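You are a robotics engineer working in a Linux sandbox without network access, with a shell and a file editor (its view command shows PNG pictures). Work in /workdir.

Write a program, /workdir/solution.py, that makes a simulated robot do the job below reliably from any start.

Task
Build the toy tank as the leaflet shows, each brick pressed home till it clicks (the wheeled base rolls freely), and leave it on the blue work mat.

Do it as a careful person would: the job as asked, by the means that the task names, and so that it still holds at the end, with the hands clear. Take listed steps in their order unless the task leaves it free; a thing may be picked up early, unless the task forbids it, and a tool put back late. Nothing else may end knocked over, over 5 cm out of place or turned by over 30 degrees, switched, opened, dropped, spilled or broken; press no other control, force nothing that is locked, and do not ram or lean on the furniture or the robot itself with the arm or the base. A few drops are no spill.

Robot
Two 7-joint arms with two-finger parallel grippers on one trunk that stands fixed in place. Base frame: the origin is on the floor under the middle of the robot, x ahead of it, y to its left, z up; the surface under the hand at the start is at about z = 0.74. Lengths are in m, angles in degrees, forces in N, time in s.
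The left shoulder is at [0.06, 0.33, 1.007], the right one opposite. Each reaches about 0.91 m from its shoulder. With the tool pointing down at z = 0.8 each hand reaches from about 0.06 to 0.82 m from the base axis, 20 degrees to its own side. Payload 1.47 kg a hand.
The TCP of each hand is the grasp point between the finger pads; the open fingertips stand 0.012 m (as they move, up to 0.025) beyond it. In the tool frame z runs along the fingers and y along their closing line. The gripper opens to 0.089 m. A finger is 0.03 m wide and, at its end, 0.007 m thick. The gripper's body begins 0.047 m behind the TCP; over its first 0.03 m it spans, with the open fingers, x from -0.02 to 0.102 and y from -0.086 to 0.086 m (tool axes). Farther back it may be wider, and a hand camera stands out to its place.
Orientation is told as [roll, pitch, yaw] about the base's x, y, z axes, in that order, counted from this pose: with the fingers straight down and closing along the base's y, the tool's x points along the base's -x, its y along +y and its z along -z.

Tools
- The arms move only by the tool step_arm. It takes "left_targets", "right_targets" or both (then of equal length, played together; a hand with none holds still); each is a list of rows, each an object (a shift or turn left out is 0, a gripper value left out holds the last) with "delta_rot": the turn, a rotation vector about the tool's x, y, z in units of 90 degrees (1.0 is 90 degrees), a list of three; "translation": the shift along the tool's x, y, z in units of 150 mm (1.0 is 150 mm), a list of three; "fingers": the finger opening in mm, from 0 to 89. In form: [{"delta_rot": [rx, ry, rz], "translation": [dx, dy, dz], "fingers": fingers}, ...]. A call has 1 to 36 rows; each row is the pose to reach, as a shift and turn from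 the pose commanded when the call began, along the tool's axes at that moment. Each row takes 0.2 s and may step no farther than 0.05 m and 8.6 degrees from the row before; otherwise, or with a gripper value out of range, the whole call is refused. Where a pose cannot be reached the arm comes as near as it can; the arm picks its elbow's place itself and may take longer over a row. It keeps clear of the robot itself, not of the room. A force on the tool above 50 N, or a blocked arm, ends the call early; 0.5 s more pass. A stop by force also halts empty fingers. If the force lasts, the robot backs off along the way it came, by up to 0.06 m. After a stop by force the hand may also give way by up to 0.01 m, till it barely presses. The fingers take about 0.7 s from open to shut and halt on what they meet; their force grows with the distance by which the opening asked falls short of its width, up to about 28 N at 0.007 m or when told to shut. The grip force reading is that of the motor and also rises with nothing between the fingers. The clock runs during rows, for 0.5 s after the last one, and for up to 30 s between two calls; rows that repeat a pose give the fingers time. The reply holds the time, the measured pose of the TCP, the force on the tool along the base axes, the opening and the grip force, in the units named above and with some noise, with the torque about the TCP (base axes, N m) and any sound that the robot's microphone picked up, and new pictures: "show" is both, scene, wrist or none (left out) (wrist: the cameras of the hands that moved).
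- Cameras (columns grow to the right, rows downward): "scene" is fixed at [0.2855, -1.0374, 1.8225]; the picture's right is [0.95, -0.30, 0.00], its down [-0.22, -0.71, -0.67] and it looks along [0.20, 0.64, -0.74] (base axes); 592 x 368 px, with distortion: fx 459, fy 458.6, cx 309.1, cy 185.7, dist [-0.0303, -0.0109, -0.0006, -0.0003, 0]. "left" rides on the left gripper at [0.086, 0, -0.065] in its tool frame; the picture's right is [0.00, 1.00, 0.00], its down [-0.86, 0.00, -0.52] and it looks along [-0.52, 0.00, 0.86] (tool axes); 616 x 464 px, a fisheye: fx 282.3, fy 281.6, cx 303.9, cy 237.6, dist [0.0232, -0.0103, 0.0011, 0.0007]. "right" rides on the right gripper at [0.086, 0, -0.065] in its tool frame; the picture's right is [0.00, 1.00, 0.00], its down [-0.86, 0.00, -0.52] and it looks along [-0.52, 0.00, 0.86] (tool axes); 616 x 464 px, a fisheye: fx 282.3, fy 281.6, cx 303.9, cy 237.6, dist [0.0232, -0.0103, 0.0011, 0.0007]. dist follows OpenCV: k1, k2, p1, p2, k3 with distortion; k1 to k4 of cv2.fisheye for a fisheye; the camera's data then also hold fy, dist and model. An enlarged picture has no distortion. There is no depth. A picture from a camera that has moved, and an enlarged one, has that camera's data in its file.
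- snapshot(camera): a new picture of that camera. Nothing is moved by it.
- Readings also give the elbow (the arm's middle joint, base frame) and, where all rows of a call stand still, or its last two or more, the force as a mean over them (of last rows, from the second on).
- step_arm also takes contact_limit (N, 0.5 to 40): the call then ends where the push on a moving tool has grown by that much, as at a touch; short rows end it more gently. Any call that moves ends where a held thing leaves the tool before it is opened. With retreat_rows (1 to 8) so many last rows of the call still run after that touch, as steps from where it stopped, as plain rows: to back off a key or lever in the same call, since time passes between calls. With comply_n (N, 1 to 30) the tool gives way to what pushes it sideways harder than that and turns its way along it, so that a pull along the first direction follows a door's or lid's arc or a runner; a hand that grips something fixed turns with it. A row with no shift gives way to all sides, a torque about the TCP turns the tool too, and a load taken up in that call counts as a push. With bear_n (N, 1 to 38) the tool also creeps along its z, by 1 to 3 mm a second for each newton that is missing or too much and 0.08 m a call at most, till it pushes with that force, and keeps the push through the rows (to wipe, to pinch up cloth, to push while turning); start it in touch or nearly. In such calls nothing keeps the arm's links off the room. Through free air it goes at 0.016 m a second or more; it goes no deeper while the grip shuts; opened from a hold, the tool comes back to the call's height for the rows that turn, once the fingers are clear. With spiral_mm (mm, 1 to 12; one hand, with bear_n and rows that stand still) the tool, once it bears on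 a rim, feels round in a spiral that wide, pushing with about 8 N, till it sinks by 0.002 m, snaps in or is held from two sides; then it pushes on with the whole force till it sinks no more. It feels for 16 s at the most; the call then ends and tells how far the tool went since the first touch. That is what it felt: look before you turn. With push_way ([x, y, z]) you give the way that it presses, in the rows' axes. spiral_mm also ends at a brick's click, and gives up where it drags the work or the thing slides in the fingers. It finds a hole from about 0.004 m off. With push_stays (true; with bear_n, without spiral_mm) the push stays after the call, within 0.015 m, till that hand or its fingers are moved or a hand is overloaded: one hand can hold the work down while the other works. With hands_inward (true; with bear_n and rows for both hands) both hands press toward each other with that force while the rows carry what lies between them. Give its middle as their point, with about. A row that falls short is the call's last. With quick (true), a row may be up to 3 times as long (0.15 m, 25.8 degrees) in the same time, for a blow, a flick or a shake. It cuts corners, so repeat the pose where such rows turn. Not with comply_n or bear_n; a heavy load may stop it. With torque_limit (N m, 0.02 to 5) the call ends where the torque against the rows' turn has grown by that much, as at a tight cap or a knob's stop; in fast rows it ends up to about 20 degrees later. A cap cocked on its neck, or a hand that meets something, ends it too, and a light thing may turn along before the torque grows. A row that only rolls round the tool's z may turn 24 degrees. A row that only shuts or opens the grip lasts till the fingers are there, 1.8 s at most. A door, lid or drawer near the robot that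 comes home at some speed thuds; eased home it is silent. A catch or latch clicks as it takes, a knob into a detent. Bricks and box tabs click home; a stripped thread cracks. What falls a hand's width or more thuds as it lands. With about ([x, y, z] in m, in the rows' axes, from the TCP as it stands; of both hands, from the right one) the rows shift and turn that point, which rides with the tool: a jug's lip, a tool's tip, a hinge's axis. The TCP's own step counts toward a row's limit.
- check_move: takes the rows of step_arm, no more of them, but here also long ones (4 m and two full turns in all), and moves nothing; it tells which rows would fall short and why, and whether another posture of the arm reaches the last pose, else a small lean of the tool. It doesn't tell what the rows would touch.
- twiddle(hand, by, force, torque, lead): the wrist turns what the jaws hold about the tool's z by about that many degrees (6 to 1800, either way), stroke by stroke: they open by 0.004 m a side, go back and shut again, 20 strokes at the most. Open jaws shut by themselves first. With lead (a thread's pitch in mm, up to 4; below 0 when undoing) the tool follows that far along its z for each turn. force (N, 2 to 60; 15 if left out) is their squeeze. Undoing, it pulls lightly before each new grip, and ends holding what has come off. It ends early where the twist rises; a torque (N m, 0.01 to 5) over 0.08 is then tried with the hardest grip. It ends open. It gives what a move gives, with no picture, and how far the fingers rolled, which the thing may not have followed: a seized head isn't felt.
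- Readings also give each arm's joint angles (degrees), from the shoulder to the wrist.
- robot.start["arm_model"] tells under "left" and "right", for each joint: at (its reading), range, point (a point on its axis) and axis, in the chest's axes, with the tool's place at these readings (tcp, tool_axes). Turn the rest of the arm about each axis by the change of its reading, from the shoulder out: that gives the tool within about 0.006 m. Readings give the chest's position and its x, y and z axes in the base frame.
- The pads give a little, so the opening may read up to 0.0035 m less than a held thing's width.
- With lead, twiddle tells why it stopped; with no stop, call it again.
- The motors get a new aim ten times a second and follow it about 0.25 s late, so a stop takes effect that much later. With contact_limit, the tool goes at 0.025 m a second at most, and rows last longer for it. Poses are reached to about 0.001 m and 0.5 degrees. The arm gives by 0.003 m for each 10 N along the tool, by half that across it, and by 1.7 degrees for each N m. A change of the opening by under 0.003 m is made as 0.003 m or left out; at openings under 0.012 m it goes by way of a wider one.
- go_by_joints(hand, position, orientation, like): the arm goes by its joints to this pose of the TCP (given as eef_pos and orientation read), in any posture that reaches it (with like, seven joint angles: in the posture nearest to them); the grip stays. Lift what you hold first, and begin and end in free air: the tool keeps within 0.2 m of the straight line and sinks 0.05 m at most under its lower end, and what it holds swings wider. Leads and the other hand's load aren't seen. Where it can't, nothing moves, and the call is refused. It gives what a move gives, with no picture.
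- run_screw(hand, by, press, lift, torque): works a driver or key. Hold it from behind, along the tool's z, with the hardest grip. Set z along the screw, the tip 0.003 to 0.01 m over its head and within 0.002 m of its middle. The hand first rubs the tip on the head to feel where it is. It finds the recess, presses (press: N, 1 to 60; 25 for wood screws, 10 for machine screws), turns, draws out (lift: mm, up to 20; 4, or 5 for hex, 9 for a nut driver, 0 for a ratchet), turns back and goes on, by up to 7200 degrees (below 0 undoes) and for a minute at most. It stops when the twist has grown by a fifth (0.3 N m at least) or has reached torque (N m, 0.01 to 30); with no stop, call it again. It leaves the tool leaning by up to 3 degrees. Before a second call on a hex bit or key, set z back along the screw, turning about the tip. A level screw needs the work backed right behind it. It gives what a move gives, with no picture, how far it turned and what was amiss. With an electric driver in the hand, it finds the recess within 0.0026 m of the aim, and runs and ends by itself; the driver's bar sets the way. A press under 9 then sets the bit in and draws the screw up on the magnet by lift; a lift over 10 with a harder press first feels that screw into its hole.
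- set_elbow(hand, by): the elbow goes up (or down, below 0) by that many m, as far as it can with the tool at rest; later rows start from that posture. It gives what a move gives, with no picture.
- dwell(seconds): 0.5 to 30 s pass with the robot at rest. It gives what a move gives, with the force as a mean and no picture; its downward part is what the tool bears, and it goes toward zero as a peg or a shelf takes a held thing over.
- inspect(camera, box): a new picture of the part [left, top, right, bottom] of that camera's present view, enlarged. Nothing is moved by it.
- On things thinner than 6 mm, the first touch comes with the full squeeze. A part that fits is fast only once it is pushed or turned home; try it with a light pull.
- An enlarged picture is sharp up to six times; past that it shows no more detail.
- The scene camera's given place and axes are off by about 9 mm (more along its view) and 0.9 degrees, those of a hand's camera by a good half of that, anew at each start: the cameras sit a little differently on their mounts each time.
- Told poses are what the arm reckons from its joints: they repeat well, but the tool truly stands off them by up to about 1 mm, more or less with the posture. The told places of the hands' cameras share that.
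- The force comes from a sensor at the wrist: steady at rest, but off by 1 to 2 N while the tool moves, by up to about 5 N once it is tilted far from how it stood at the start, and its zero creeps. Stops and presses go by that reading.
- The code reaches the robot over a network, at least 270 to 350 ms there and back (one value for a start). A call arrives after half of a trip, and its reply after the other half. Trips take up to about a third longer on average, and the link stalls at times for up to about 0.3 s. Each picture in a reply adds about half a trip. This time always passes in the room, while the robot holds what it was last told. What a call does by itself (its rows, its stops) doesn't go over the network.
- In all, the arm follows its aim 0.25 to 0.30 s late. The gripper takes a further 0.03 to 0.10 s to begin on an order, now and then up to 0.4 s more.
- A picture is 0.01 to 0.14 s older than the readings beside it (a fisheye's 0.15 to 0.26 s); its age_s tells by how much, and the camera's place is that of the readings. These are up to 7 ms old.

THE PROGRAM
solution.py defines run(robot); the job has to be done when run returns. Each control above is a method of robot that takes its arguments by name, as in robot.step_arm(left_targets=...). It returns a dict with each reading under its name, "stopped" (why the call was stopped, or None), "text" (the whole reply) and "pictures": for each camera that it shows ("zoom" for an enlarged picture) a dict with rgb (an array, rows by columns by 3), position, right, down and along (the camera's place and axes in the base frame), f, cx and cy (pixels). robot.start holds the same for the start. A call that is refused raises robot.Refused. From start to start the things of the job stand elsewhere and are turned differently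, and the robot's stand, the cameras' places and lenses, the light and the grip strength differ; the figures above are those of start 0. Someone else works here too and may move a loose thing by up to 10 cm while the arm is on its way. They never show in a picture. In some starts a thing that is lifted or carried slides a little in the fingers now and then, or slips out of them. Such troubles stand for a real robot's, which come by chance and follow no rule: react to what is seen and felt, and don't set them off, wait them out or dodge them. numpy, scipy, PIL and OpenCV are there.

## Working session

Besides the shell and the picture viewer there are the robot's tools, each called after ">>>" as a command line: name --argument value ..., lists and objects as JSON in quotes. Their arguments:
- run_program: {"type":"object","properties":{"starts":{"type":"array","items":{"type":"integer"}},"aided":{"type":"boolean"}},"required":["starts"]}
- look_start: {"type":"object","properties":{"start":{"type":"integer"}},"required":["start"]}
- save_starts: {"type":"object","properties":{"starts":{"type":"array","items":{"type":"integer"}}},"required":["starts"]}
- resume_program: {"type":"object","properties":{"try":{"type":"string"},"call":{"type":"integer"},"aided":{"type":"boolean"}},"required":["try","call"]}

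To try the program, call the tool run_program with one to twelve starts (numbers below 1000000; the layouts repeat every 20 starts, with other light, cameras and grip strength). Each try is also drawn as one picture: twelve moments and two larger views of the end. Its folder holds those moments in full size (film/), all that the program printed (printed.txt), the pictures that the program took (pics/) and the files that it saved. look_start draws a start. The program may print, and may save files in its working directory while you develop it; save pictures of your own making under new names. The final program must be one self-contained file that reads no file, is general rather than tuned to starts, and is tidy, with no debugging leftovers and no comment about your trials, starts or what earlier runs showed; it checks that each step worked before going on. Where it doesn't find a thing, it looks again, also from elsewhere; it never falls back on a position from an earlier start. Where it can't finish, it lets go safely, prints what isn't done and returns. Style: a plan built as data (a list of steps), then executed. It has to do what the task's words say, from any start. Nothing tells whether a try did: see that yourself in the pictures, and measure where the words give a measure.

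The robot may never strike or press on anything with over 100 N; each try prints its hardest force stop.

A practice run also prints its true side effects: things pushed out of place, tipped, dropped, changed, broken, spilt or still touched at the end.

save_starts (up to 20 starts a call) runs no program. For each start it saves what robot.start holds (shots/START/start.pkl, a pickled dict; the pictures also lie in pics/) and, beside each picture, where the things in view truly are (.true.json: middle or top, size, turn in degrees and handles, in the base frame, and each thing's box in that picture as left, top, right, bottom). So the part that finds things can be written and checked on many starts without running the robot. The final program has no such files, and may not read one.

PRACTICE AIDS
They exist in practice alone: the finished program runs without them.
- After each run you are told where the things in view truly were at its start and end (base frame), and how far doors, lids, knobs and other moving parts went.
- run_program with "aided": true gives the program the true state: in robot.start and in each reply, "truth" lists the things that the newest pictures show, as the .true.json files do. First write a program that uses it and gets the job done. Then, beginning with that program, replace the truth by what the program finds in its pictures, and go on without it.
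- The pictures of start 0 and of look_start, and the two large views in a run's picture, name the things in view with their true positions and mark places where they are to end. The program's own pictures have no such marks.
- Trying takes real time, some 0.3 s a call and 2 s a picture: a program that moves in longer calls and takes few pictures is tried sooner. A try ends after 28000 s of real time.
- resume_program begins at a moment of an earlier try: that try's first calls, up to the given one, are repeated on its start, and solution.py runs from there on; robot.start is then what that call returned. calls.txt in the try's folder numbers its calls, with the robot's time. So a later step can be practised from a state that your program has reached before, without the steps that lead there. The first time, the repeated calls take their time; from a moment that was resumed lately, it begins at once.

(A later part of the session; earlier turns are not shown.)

```bash
cd /workdir; wc -l src/*.py; ls dev; ls runs | tail -20
```

```text
   260 src/10_geometry.py
   109 src/20_plan.py
   272 src/30_vision.py
    74 src/35_identify.py
   327 src/40_arm.py
   162 src/50_table.py
   138 src/60_setup.py
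   205 src/70_handling.py
   235 src/75_strays.py
   438 src/80_build.py
  2220 total
arm.py
base.py
build.py
cmp.py
colours.py
debug.py
ed.py
fk.py
geo.py
lg.sh
mk.sh
mont.py
off.py
plan_sim.py
pushes.py
raw.py
sum.sh
t_bear.py
t_elbow.py
t_first.py
t_go.py
t_spiral.py
t_survey.py
t_vern.py
tries.py
031_start11
032_start20
032_start21
032_start22
032_start23
032_start24
032_start25
033_start1
034_start26
034_start27
034_start28
034_start29
034_start30
034_start32
034_start33
034_start34
034_start35
034_start36
034_start37
034_start38
```

```bash
cd /workdir; cat src/10_geometry.py src/20_plan.py
```

```text
"""Build the toy tank of the leaflet on the blue mat.

The hand cameras find the parts by fitting brick models to enlarged pictures. The left arm brings
far parts to the right arm, which works through PLAN: it lines each part up by sight, feels it onto
its studs and presses until it clicks. Lengths are in mm, angles in degrees, forces in N.
"""
from contextlib import suppress
from copy import copy
from dataclasses import dataclass
from functools import partial
from itertools import product

import cv2
import numpy as np
from numpy.linalg import inv, norm
from scipy.optimize import least_squares
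from scipy.spatial import ConvexHull, cKDTree
from scipy.spatial.transform import Rotation

# ------------------------------------------------------------------------------------------ poses


def frame(xyz=(0, 0, 0), yaw=0.0, pitch=0.0, roll=0.0):
    pose = np.eye(4)
    pose[:3, :3] = Rotation.from_euler('xyz', [roll, pitch, yaw], degrees=True).as_matrix()
    pose[:3, 3] = xyz
    return pose


def nudge(six):
    """The pose given by a shift and a rotation vector."""
    pose = np.eye(4)
    pose[:3, :3] = Rotation.from_rotvec(np.array(six[3:], float), degrees=True).as_matrix()
    pose[:3, 3] = six[:3]
    return pose


def about(pose, six):
    """The pose shifted along, and turned round its own origin about, the outer frame's axes."""
    pivot = frame(pose[:3, 3])
    return pivot @ nudge(six) @ inv(pivot) @ pose


def params(pose):
    return np.r_[pose[:3, 3], Rotation.from_matrix(pose[:3, :3]).as_rotvec(degrees=True)]


def apply(pose, points):
    return np.asarray(points, float) @ pose[:3, :3].T + pose[:3, 3]


def shifted(pose, shift):
    pose = pose.copy()
    pose[:len(shift), 3] += shift
    return pose


def raised(pose, height):
    return shifted(pose, (0, 0, height))


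def yaw_of(pose):
    return np.degrees(np.arctan2(pose[1, 0] - pose[0, 1], pose[0, 0] + pose[1, 1]))


def tilt_of(pose):
    return np.degrees(np.arccos(np.clip(pose[2, 2], -1, 1)))


def levelled(pose):
    return frame(pose[:3, 3], yaw_of(pose))


def wrap(angle, period=360):
    return (angle + period / 2) % period - period / 2


def grid(xs, ys):
    """All points (x, y, 0), by rows of equal x."""
    return np.stack(np.meshgrid(xs, ys, [0.0], indexing='ij'), -1)[:, :, 0]


# ----------------------------------------------------------------------------------------- shapes

PITCH, LEVEL, PLAY = 16.0, 6.4, 0.2
STUD_HEIGHT, STUD_RADIUS, STUD_BORE = 4.25, 4.7, 2.9
DECK_HEIGHT, MAT_THICKNESS = 32.0, 2.0
CLEAR_EDGE, SHADED_EDGE = 1.0, 0.3


class Shape:
    """A solid made of prisms and cylinders, with points along its edges for fitting to pictures."""

    def __init__(self):
        self.hulls = []
        self.pieces = []
        self.corners = np.zeros((0, 3))
        self.cylinders = np.zeros((0, 5))
        self.points = np.zeros((0, 3))
        self.tangents = np.zeros((0, 3))
        self.weights = np.zeros(0)

    def _edge(self, points, tangents, weight):
        self.points = np.vstack([self.points, points])
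        self.tangents = np.vstack([self.tangents, tangents])
        self.weights = np.r_[self.weights, np.broadcast_to(weight, len(points))]

    def _line(self, a, b):
        a, b = np.array(a, float), np.array(b, float)
        length = norm(b - a)
        count = max(1, int(length / 1.5))
        along = (1 + (np.arange(count) + 0.5) / count * (length - 2)) / length
        self._edge(a + along[:, None] * (b - a), np.tile((b - a) / length, (count, 1)),
                   SHADED_EDGE if a[2] == b[2] == 0 else CLEAR_EDGE)

    def _circle(self, x, y, z, radius, weight):
        turn = np.linspace(0, 2 * np.pi, int(radius * 2.1) * 2, endpoint=False)
        cos, sin = np.cos(turn), np.sin(turn)
        points = np.c_[x + radius * cos, y + radius * sin, z + 0 * turn]
        self._edge(points, np.c_[-sin, cos, 0 * turn], weight)
        return points

    def prism(self, outline, y0, y1, edges=True):
        corners = np.array([(x, y, z) for x, z in outline for y in (y0, y1)], float)
        self.pieces.append(corners)
        self.corners = np.vstack([self.corners, corners])
        self.hulls.append(np.unique(ConvexHull(corners).equations.round(6), axis=0))
        if edges:
            for (x, z), (x_next, z_next) in zip(outline, outline[1:] + outline[:1]):
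                self._line((x, y0, z), (x, y1, z))
                self._line((x, y0, z), (x_next, y0, z_next))
                self._line((x, y1, z), (x_next, y1, z_next))
        return self

    def box(self, x0, x1, y0, y1, z0, z1, edges=True):
        return self.prism([(x0, z0), (x1, z0), (x1, z1), (x0, z1)], y0, y1, edges)

    def cylinder(self, x, y, z, radius, height):
        self.cylinders = np.vstack([self.cylinders, [x, y, z, radius, height]])
        self.pieces.append(np.vstack([self._circle(x, y, z, radius, SHADED_EDGE),
                                      self._circle(x, y, z + height, radius, CLEAR_EDGE)]))
        return self

    def studs(self, columns, rows, z, x0=0.0):
        for x, y, _ in grid(range(columns), range(rows)).reshape(-1, 3):
            x, y = x0 + (x - (columns - 1) / 2) * PITCH, (y - (rows - 1) / 2) * PITCH
            self.cylinder(x, y, z, STUD_RADIUS, STUD_HEIGHT)
            self._circle(x, y, z + STUD_HEIGHT, STUD_BORE, CLEAR_EDGE)
        return self

    def joined(self, other, pose):
        """This solid together with another, which stands upright at the given pose."""
        both = Shape()
        both.hulls = self.hulls + [hull @ inv(pose) for hull in other.hulls]
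        both.pieces = self.pieces + [apply(pose, piece) for piece in other.pieces]
        both.corners = np.vstack([self.corners, apply(pose, other.corners)])
        both.cylinders = np.vstack([self.cylinders, np.c_[apply(pose, other.cylinders[:, :3]),
                                                          other.cylinders[:, 3:]]])
        both._edge(self.points, self.tangents, self.weights)
        both._edge(apply(pose, other.points), other.tangents @ pose[:3, :3].T, other.weights)
        return both

    def outline(self):
        """Points that stand for the solid when clearances are worked out."""
        return np.vstack([self.points[::2], self.corners])

    def hides(self, points, eye):
        """Which of the points this solid hides from the eye."""
        rays = eye - points
        reach = norm(rays, axis=1)
        rays /= reach[:, None]
        hidden = np.zeros(len(points), bool)
        with np.errstate(all='ignore'):
            for hull in self.hulls:
                rate = rays @ hull[:, :3].T + 1e-9
                cross = -(points @ hull[:, :3].T + hull[:, 3] + 0.02) / rate
                enter = np.where(rate < 0, cross, 0).max(1, initial=0)
                leave = np.minimum(np.where(rate > 0, cross, np.inf).min(1), reach)
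                hidden |= leave - enter > 0.25
            left = np.flatnonzero(~hidden)
            if len(self.cylinders):
                x, y, z, radius, height = self.cylinders.T.astype(np.float32)
                (px, py, pz), (rx, ry, rz) = (v[left].T[..., None].astype(np.float32) for v in (points, rays))
                a = rx ** 2 + ry ** 2 + 1e-9
                b = (px - x) * rx + (py - y) * ry
                root = np.sqrt(b * b - a * ((px - x) ** 2 + (py - y) ** 2 - (radius - 0.02) ** 2))
                foot, top = (z + 0.02 - pz) / rz, (z + height - 0.02 - pz) / rz
                enter = np.maximum(np.maximum((-b - root) / a, np.minimum(foot, top)), 0)
                leave = np.minimum((root - b) / a, np.maximum(foot, top))
                hidden[left] = (leave - enter > 0.25).any(1)
        return hidden

    def seen_from(self, eye):
        """The edge points in sight, the cylinders' flanks among them, with tangents and weights."""
        points = [self.points]
        for x, y, z, radius, height in self.cylinders:
            away = np.hypot(eye[0] - x, eye[1] - y)
            if away > 2 * radius:
                turns = np.arctan2(eye[1] - y, eye[0] - x) + np.array([-1, 1]) * np.arccos(radius / away)
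                points.append([(x + radius * np.cos(turn), y + radius * np.sin(turn), z + up)
                               for turn in turns for up in np.arange(1.3, height - 1, 1.5)])
        points = np.vstack(points)
        flanks = len(points) - len(self.points)
        tangents = np.vstack([self.tangents, np.tile((0, 0, 1.0), (flanks, 1))])
        weights = np.r_[self.weights, np.full(flanks, CLEAR_EDGE)]
        seen = ~self.hides(points, eye)
        return points[seen], tangents[seen], weights[seen]


class MatCorner(Shape):
    """Two sides of the mat. Their upper edge shows from within, and their lower edge from without."""

    def seen_from(self, eye):
        tangents = np.repeat(np.eye(3)[:2], 100, axis=0)
        points = tangents * np.tile(np.linspace(8, 200, 100), 2)[:, None]
        points[:, 2] = MAT_THICKNESS * (tangents[:, 1::-1] @ eye[:2] > 0)
        return points, tangents, np.full(len(points), CLEAR_EDGE)


def half(studs):
    return studs * PITCH / 2 - PLAY


def brick(columns, rows, levels):
    a, b = half(columns), half(rows)
    return Shape().box(-a, a, -b, b, 0, levels * LEVEL).studs(columns, rows, levels * LEVEL)


def round_brick(columns, rows, levels):
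    return Shape().cylinder(0, 0, 0, half(columns), levels * LEVEL).studs(columns, rows, levels * LEVEL)


def sloped_brick(columns, rows, levels):
    a, b, top = half(columns), half(rows), levels * LEVEL
    return Shape().prism([(-a, 0), (a, 0), (a, 7.5), (0, top), (-a, top)], -b, b).studs(1, rows, top, -PITCH / 2)


def wheeled_base(columns, rows, levels):
    a, b, top = half(columns), half(rows), levels * LEVEL
    shape = Shape().box(-a, a, -b, b, top - 9.6, top).studs(columns, rows, top)
    for x in (-48, 0, 48):
        tyre = [(x + 14 * np.cos(turn), 14 + 14 * np.sin(turn)) for turn in np.arange(16) * np.pi / 8]
        shape.prism(tyre, -45, -33, edges=False).prism(tyre, 33, 45, edges=False)
    return shape


class Kind:
    """A kind of part. Its x runs along the tank, and its origin is the middle of its underside."""

    def __init__(self, name, colour, form, columns, rows, levels):
        self.name, self.colour, self.model = name, colour, (form, columns, rows, levels)
        self.shape = form(columns, rows, levels)
        self.half = np.array([half(columns), half(rows)])
        self.height = levels * LEVEL
        self.middle = np.array([0, 0, self.height / 2])
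        self.round = form is round_brick
        self.peg = columns == rows == 1
        self.period = 360 if form is sloped_brick else 15 if self.peg else 90 if self.round else 180
        a, b = self.half * (0.7 if self.round else 1) - 1.5
        self.footprint = grid(np.linspace(-a, a, columns + 1), np.linspace(-b, b, rows + 1)).reshape(-1, 3)


# ------------------------------------------------------------------------------------------- plan

BASE = Kind('wheeled base', 'dark', wheeled_base, 8, 4, 5)
BLACK_PLATE = Kind('black 2x6 plate', 'dark', brick, 2, 6, 1)
GREEN_BRICK = Kind('green 2x6 brick', 'green', brick, 6, 2, 3)
GREEN_SLOPE = Kind('green slope', 'green', sloped_brick, 2, 4, 3)
YELLOW_PEG = Kind('yellow round brick', 'yellow', round_brick, 1, 1, 3)
GREY_PEG = Kind('grey round brick', 'grey', round_brick, 1, 1, 3)
BLACK_PEG = Kind('black round brick', 'black', round_brick, 1, 1, 3)
BEIGE_PLATE = Kind('beige 2x4 plate', 'beige', brick, 2, 4, 1)
LIME_SLOPE = Kind('light green slope', 'lime', sloped_brick, 2, 4, 3)
LIME_BRICK = Kind('light green 2x4 brick', 'lime', brick, 2, 4, 3)
BARREL = Kind('dark grey 1x8 brick', 'dark', brick, 8, 1, 3)
BROWN_DRUM = Kind('brown round brick', 'brown', round_brick, 2, 2, 3)
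LIME_BAR = Kind('light green 1x3 brick', 'lime', brick, 3, 1, 3)
GREEN_PLATE = Kind('green 2x3 plate', 'green', brick, 3, 2, 1)
BEIGE_DISC = Kind('beige round plate', 'beige', round_brick, 2, 2, 1)


@dataclass(frozen=True)
class Step:
    panel: int                  # the leaflet's picture
    kind: Kind
    at: tuple                   # the part's middle, in studs from the tank's rear right corner
    level: int                  # plate heights over the deck
    studs: int                  # how many studs it goes onto
    across: str                 # the tank's axis along which the fingers close
    offset: float = 0.0         # the fingers' middle from the part's, along the other axis
    tips: float = 5.5           # the fingertips' height over the part's underside
    side: tuple = (0, 0)        # the free side to come from, where the part goes against another
    ledge: bool = False         # whether the part behind it offers a rim, one plate high, to get caught on

    @property
    def slot(self):
        """The part's pose in the tank's frame."""
        return frame(((self.at[0] - 4) * PITCH, (self.at[1] - 3) * PITCH, DECK_HEIGHT + self.level * LEVEL))

    @property
    def rests(self):
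        """The heights at which the part may rest while it is not lined up."""
        return (STUD_HEIGHT, LEVEL) if self.ledge else (STUD_HEIGHT,)

    @property
    def force(self):
        """A push that is enough to send the part home."""
        return 5.0 + 3.0 * self.studs


PLAN = [
    Step(2, BLACK_PLATE, (4, 3), 0, 8, 'x', tips=2.5),
    Step(2, BLACK_PLATE, (1, 3), 0, 8, 'x', tips=2.5),
    Step(2, BLACK_PLATE, (7, 3), 0, 8, 'x', tips=2.5),
    Step(3, GREEN_BRICK, (3, 1), 1, 8, 'y', offset=-6),
    Step(3, GREEN_BRICK, (3, 5), 1, 8, 'y', offset=-6),
    Step(4, GREEN_SLOPE, (7, 3), 1, 8, 'y', offset=2.5, side=(1, 0)),
    Step(4, YELLOW_PEG, (7.5, 0.5), 1, 1, 'x', offset=-10, side=(0, -1)),
    Step(4, YELLOW_PEG, (7.5, 5.5), 1, 1, 'x', offset=10, side=(0, 1)),
    Step(5, GREY_PEG, (6.5, 2.5), 4, 1, 'x'),
    Step(5, BEIGE_PLATE, (1, 3), 4, 4, 'x', tips=1.0),
    Step(6, LIME_SLOPE, (5, 3), 4, 4, 'y', offset=-4, side=(-1, 0)),
    Step(6, LIME_BRICK, (3, 3), 4, 4, 'y', side=(-1, 0), ledge=True),
    Step(7, BROWN_DRUM, (1, 3), 5, 4, 'y', offset=-3, side=(-1, 0)),
    Step(7, BARREL, (6, 2.5), 7, 4, 'y', offset=-28, ledge=True),
    Step(8, BLACK_PEG, (2.5, 1.5), 7, 1, 'x', offset=-10, side=(0, -1)),
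    Step(8, LIME_BAR, (3.5, 3.5), 7, 3, 'x', offset=10, tips=12.0, side=(0, 1)),
    Step(9, GREEN_PLATE, (3.5, 3), 10, 6, 'y', offset=7, tips=1.0),
    Step(9, BLACK_PEG, (2.5, 1.5), 10, 1, 'x', offset=-10, side=(0, -1)),
    Step(10, BEIGE_DISC, (4, 3), 11, 4, 'y', offset=3, tips=1.0),
]


def tank_after(steps):
    """The tank as it stands after these steps."""
    tank = copy(BASE)
    tank.name, tank.colour, tank.model, tank.period = 'tank', None, None, 360
    for step in steps:
        tank.shape = tank.shape.joined(step.kind.shape, step.slot)
    return tank


class Trouble(Exception):
    """A step didn't work; it is tried again after a fresh look at the place, if one is given."""

    def __init__(self, what, place=None):
        super().__init__(what)
        self.place = place


@dataclass(eq=False)
class Thing:
    kind: Kind
    pose: np.ndarray

    @property
    def shape(self):
        return self.kind.shape

    @property
    def xy(self):
        return self.pose[:2, 3]

    def outline(self):
        return apply(self.pose, self.shape.outline())

    def feet(self):
        points = self.shape.outline()
        return apply(self.pose, points[points[:, 2] < 0.5])
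```

```bash
cd /workdir; cat src/30_vision.py
```

```text
# ----------------------------------------------------------------------------------------- vision

ON_TABLE = (9, 9, 0.5, 0.3, 0.3, 5)
FIT_RANGES = (2, 1.2, 0.7, 0.5)
GOOD_FIT, FAIR_FIT = 0.6, 0.4


def disc(size):
    return cv2.getStructuringElement(cv2.MORPH_ELLIPSE, (size, size))


def sample(image, pixels, method=cv2.INTER_LINEAR):
    pixels = pixels.astype(np.float32)
    return cv2.remap(image, pixels[..., 0], pixels[..., 1], method)


def bluish(colours):
    return colours[..., 2] > 1.45 * colours[..., 0]


def gradients(rgb, blur):
    image = cv2.GaussianBlur(np.log(rgb.astype(np.float32) + 18), (0, 0), blur)
    return cv2.Sobel(image, cv2.CV_32F, 1, 0) / 8, cv2.Sobel(image, cv2.CV_32F, 0, 1) / 8


class Closeup:
    """An enlarged picture of a hand camera. Blockers are (pose, shape) pairs that may hide edges."""

    def __init__(self, picture, hand, camera, fingers):
        self.rgb, self.focal = picture['rgb'], picture['f']
        self.centre = np.array([picture['cx'], picture['cy']])
        self.hand, self.camera, self.fingers = hand, camera, fingers
        self.smooth = cv2.GaussianBlur(self.rgb.astype(np.float32), (0, 0), 1.0)
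        self.tensor = None

    def pixels(self, points):
        """Projects points given in the camera's frame."""
        return self.centre + self.focal * points[..., :2] / points[..., 2:]

    def project(self, pose, points):
        return self.pixels(apply(inv(self.camera) @ pose, points))

    def scale(self, pose):
        """Pixels per mm at this place."""
        return self.focal / apply(inv(self.camera), pose[:3, 3])[2]

    def edges(self, pose, shape, blockers=()):
        """The edge points in sight, with their pixels, normals and weights."""
        eye = self.camera[:3, 3]
        points, tangents, weights = shape.seen_from(apply(inv(pose), eye))
        pixels = self.project(pose, points)
        along = self.project(pose, points + 0.1 * tangents) - pixels
        length = norm(along, axis=1)
        seen = (pixels > 6).all(1) & (pixels < np.array(self.rgb.shape[1::-1]) - 7).all(1) & (length > 1e-3)
        for place, blocker in [(self.hand, self.fingers), *blockers]:
            seen[seen] = ~blocker.hides(apply(inv(place) @ pose, points[seen]), apply(inv(place), eye))
        normals = np.c_[-along[seen, 1], along[seen, 0]] / length[seen, None]
        return points[seen], pixels[seen], normals, weights[seen]

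    def match(self, pixels, normals, reach):
        """How far along its normal each point's nearest clear edge lies, and how sure that is."""
        steps = np.arange(-reach - 2, reach + 3)
        line = pixels[:, None] + steps[None, :, None] * normals[:, None]
        across = np.c_[normals[:, 1], -normals[:, 0]][:, None]
        profile = np.mean([sample(self.smooth, line + side * across) for side in (-1.5, 0, 1.5)], 0)
        slope = norm(profile[:, 2:] - profile[:, :-2], axis=2) / 2
        inner, steps = slope[:, 1:-1], steps[2:-2]
        peaks = (inner >= slope[:, :-2]) & (inner > slope[:, 2:])
        merit = peaks * np.sqrt(inner) * np.exp(-0.5 * (steps / (0.7 * reach)) ** 2)
        rows, best = np.arange(len(pixels)), merit.argmax(1)
        before, peak, after = (slope[rows, best + i] for i in range(3))
        offsets = steps[best] + np.clip((before - after) / np.minimum(2 * (before - 2 * peak + after), -1e-6), -1, 1)
        sure = np.clip((peak - 0.8) / (1.5 + 0.03 * profile.mean((1, 2))), 0, 1)
        return offsets, sure * peaks.any(1)

    def map_edges(self, scale, blur):
        gx, gy = (g * scale for g in gradients(self.rgb, max(1.0, blur * scale)))
        self.tensor = np.dstack([(gx * gx).sum(2), 2 * (gx * gy).sum(2), (gy * gy).sum(2)])

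    def discount(self, pose, shape):
        """Wipes the edges that a known thing accounts for from the edge map."""
        _, pixels, normals, _ = self.edges(pose, shape)
        if len(pixels) >= 10:
            offsets, sure = self.match(pixels, normals, 3)
            for pixel in pixels[(np.abs(offsets) < 1.5) & (sure > 0.3)]:
                cv2.circle(self.tensor, pixel.round().astype(int).tolist(), round(1.2 * self.scale(pose)), (0, 0, 0), -1)

    def support(self, pose, shape, shifts, blockers=(), tilts=np.eye(3)[None]):
        """How well the picture bears out the shape at each shift and tilt (0 to 1), and how much of it shows."""
        if self.tensor is None:
            self.map_edges(self.scale(pose), 0.45)
        points, _, normals, weights = self.edges(pose, shape, blockers)
        if len(points) < 10:
            return np.zeros(len(shifts)), 0.0
        some = np.random.RandomState(0).permutation(len(points))[:300]
        axes = (self.camera[:3, :3].T @ tilts @ pose[:3, :3]).astype(np.float32)
        places = apply(inv(self.camera), pose[:3, 3] + shifts).astype(np.float32)
        near = points[some].astype(np.float32) @ axes.transpose(0, 2, 1) + places[:, None]
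        nx, ny = normals[some].T.astype(np.float32)
        tensor = sample(self.tensor, self.pixels(near), cv2.INTER_NEAREST)
        edge = np.sqrt(np.maximum((tensor * np.c_[nx * nx, nx * ny, ny * ny]).sum(2), 0))
        return (edge / (edge + 0.3)) @ weights[some] / weights[some].sum(), weights.sum()

    def search(self, poses, shape, shifts, blockers=()):
        """The best of these poses and shifts."""
        scores = np.array([self.support(pose, shape, shifts, blockers)[0] for pose in poses])
        pose, shift = np.unravel_index(scores.argmax(), scores.shape)
        return shifted(poses[pose], shifts[shift])

    def refine(self, pose, shape, prior=ON_TABLE, blockers=()):
        """The pose nearby that fits best, and the share of its edges that were found."""
        camera = self.camera
        change, share = adjust([(self, shape, blockers, lambda x: (camera, pose @ nudge(x)))], prior)
        return pose @ nudge(change), share

    def locate(self, pose, shape, span, turns=(0,), prior=ON_TABLE, blockers=()):
        """Fits a shape that lies within span of the pose, turned by about one of the turns."""
        steps = np.arange(-span, span + 0.01, 1.0)
        poses = [pose @ frame(yaw=turn) for turn in turns]
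        pose = self.search(poses, shape, grid(steps, steps).reshape(-1, 3), blockers)
        return self.refine(pose, shape, prior, blockers)

    def silhouette(self, pose, shape):
        mask = np.zeros(self.rgb.shape[:2], np.uint8)
        for piece in shape.pieces:
            cv2.fillConvexPoly(mask, cv2.convexHull(self.project(pose, piece).round().astype(np.int32)), 1)
        return mask

    def headings(self, middle, radius):
        """The two directions on the table, modulo a right angle, that most edges follow."""
        steps = np.arange(-radius, radius, 0.4)
        pixels = self.project(frame(middle), grid(steps, steps))
        inside = cv2.erode(sample(np.ones(self.rgb.shape[:2], np.uint8), pixels), disc(13))
        gy, gx = gradients(sample(self.rgb, pixels), 1.5)
        doubled = (gx * gx - gy * gy).sum(2) + 2j * (gx * gy).sum(2)
        strength = np.abs(doubled) ** 0.5 * inside
        votes = np.bincount((np.degrees(np.angle(doubled)) / 2).round().astype(int).ravel() % 90,
                            (strength ** 2 / (strength ** 2 + 0.05 ** 2)).ravel(), 90)
        votes = sum(np.roll(votes, i) * (3 - abs(i)) for i in range(-2, 3))
        first = votes.argmax()
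        return first, np.where(np.abs(wrap(np.arange(90) - first, 90)) > 5, votes, 0).argmax()


def adjust(sights, prior, ranges=FIT_RANGES):
    """Fits unknowns x, 0 within about prior, to the edges in some close-ups.

    Each sight is (close-up, shape, blockers, x -> (camera's pose, shape's pose)).
    Returns x and the share of the edges that were found where they belong.
    """
    prior = np.array(prior, float)
    x = np.zeros(len(prior))
    for reach in ranges:
        matches, sure, spread, total = [], [], [], 0.0
        for view, shape, blockers, poses in sights:
            view.camera, pose = poses(x)
            points, pixels, normals, weights = view.edges(pose, shape, blockers)
            if len(points) < 10:
                return x, 0.0
            steps = max(2, round(reach * view.scale(pose)))
            offsets, found = view.match(pixels, normals, steps)
            matches.append((view, poses, points, normals, (pixels * normals).sum(1) + offsets))
            sure.append(found * weights)
            spread.append(np.full(len(points), max(0.8, 0.35 * steps)))
            total += weights.sum()
        sure, spread = np.concatenate(sure), np.concatenate(spread)
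        misses = edge_misses(matches, x)
        slopes = np.stack([(edge_misses(matches, x + 0.01 * unit) - misses) / 0.01 for unit in np.eye(len(x))], 1)
        step = np.zeros(len(x))
        for _ in range(6):
            trust = 0.1 * sure / (1 + ((misses + slopes @ step) / spread) ** 2) ** 2
            step = -np.linalg.solve(slopes.T @ (trust[:, None] * slopes) + np.diag(prior ** -2),
                                    slopes.T @ (trust * misses) + x / prior ** 2)
        x = x + step
    return x, sure[np.abs(edge_misses(matches, x)) < 1.5].sum() / total


def edge_misses(matches, x):
    misses = []
    for view, poses, points, normals, targets in matches:
        camera, pose = poses(x)
        misses.append((view.pixels(apply(inv(camera) @ pose, points)) * normals).sum(1) - targets)
    return np.concatenate(misses)


def fisheye(lens, points):
    """Pixels of a hand camera's plain picture for points in its frame."""
    off_axis = np.hypot(points[..., 0], points[..., 1]) + 1e-9
    angle = np.arctan2(off_axis, points[..., 2])
    angle = angle * (1 + sum(k * angle ** (2 * i + 2) for i, k in enumerate(lens['dist'])))
    return (lens['cx'], lens['cy']) + (lens['f'], lens['fy']) * points[..., :2] * (angle / off_axis)[..., None]


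class WideView(Closeup):
    """A hand camera's plain picture, without the rows that the gripper fills."""

    def __init__(self, picture, hand, camera, fingers):
        super().__init__({**picture, 'rgb': picture['rgb'][:int(picture['cy'] + 0.2 * picture['f'])]}, hand, camera, fingers)
        self.lens = picture

    def pixels(self, points):
        return fisheye(self.lens, points)


class Overview:
    """A hand camera's plain picture as a map of the table: what is bare top, mat, or something else."""

    CELL = 1.5

    def __init__(self, picture, camera, table_height):
        rgb = picture['rgb']
        self.eye = camera[:3, 3]
        steps = np.arange(-480, 480, self.CELL)
        self.points = grid(steps, steps) + (*self.eye[:2], table_height)
        pixels = fisheye(picture, apply(inv(camera), self.points))
        in_front = (norm(pixels - (picture['cx'], picture['cy']), axis=2) < 0.98 * picture['f']) & (pixels[..., 1] > 2)
        self.seen = in_front & (pixels[..., 1] < picture['cy'] + 0.2 * picture['f'])
        gx, gy = gradients(rgb, 1.0)
        rough = np.sqrt((gx * gx + gy * gy).mean(2))
        self.rough = sample(rough, pixels)
        limit = max(0.014, 3.5 * np.median(self.rough[self.seen]))
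        smooth = cv2.morphologyEx((rough < limit).astype(np.uint8), cv2.MORPH_OPEN, disc(3))
        smooth = sample(smooth, pixels, cv2.INTER_NEAREST) * self.seen
        _, labels, stats, _ = cv2.connectedComponentsWithStats(smooth, connectivity=4)
        self.colours = sample(rgb, pixels).astype(float) + 1
        self.mat, self.top, self.white = np.zeros_like(self.seen), np.zeros_like(self.seen), None
        near = norm(self.points[..., :2] - self.eye[:2], axis=2) < 260
        regions = [labels == i for i in np.flatnonzero(stats[:, 4] * self.CELL ** 2 > 2000) if i]
        regions = [(region, np.median(self.colours[region], 0)) for region in regions]
        for region, colour in sorted(regions, key=lambda item: -(item[0] & near).sum() * item[1].mean()):
            if bluish(colour):
                self.mat |= region
            elif self.white is None:
                self.top, self.white = region, colour
            elif self.joins_top(region, colour):
                self.top |= region
        self.bare = cv2.morphologyEx((self.top | self.mat).astype(np.uint8), cv2.MORPH_OPEN, disc(9))
        self.covered = cv2.morphologyEx(1 - self.bare, cv2.MORPH_OPEN, disc(9)) > 0
        well_seen = self.seen & (norm(self.points[..., :2] - self.eye[:2], axis=2) < 370)
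        self.inside = cv2.distanceTransform(well_seen.astype(np.uint8), cv2.DIST_L2, 5) * self.CELL

    def joins_top(self, region, colour):
        """Whether this smooth region is more of the table's top, cut off by the mat or by parts."""
        ratio = np.log(colour / self.white)
        return np.ptp(ratio) < 0.12 and ratio.mean() > -0.45 and (region & self.hull()).sum() > 0.3 * region.sum()

    def hull(self):
        mask = (self.top | self.mat).astype(np.uint8)
        if mask.any():
            cv2.fillConvexPoly(mask, cv2.convexHull(cv2.findNonZero(mask)), 1)
        return mask > 0

    def cells(self, points):
        return ((points[..., 1::-1] - self.points[0, 0, 1::-1]) / self.CELL)

    def shows_whole(self, thing):
        inside = self.inside[self.shadow(thing.outline()) > 0]
        return inside.size > 0 and inside.min() > 14

    def solid(self, blob):
        """Whether a patch is more than a shadow: it has sharp edges, and is not as blue as the mat."""
        core = cv2.erode(blob.astype(np.uint8), disc(5)) > 0
        return np.percentile(self.rough[core], 70) > 0.03 and bluish(self.colours[core]).mean() < 0.6

    def shadow(self, points):
        """The map cells that a convex solid through these points hides."""
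        drop = (self.eye[2] - self.points[0, 0, 2]) / np.maximum(self.eye[2] - points[:, 2:], 20)
        mask = np.zeros(self.seen.shape, np.uint8)
        cells = self.cells(self.eye + (points - self.eye) * drop)
        cv2.fillConvexPoly(mask, cv2.convexHull(cells.round().astype(np.int32)), 1)
        return mask
```

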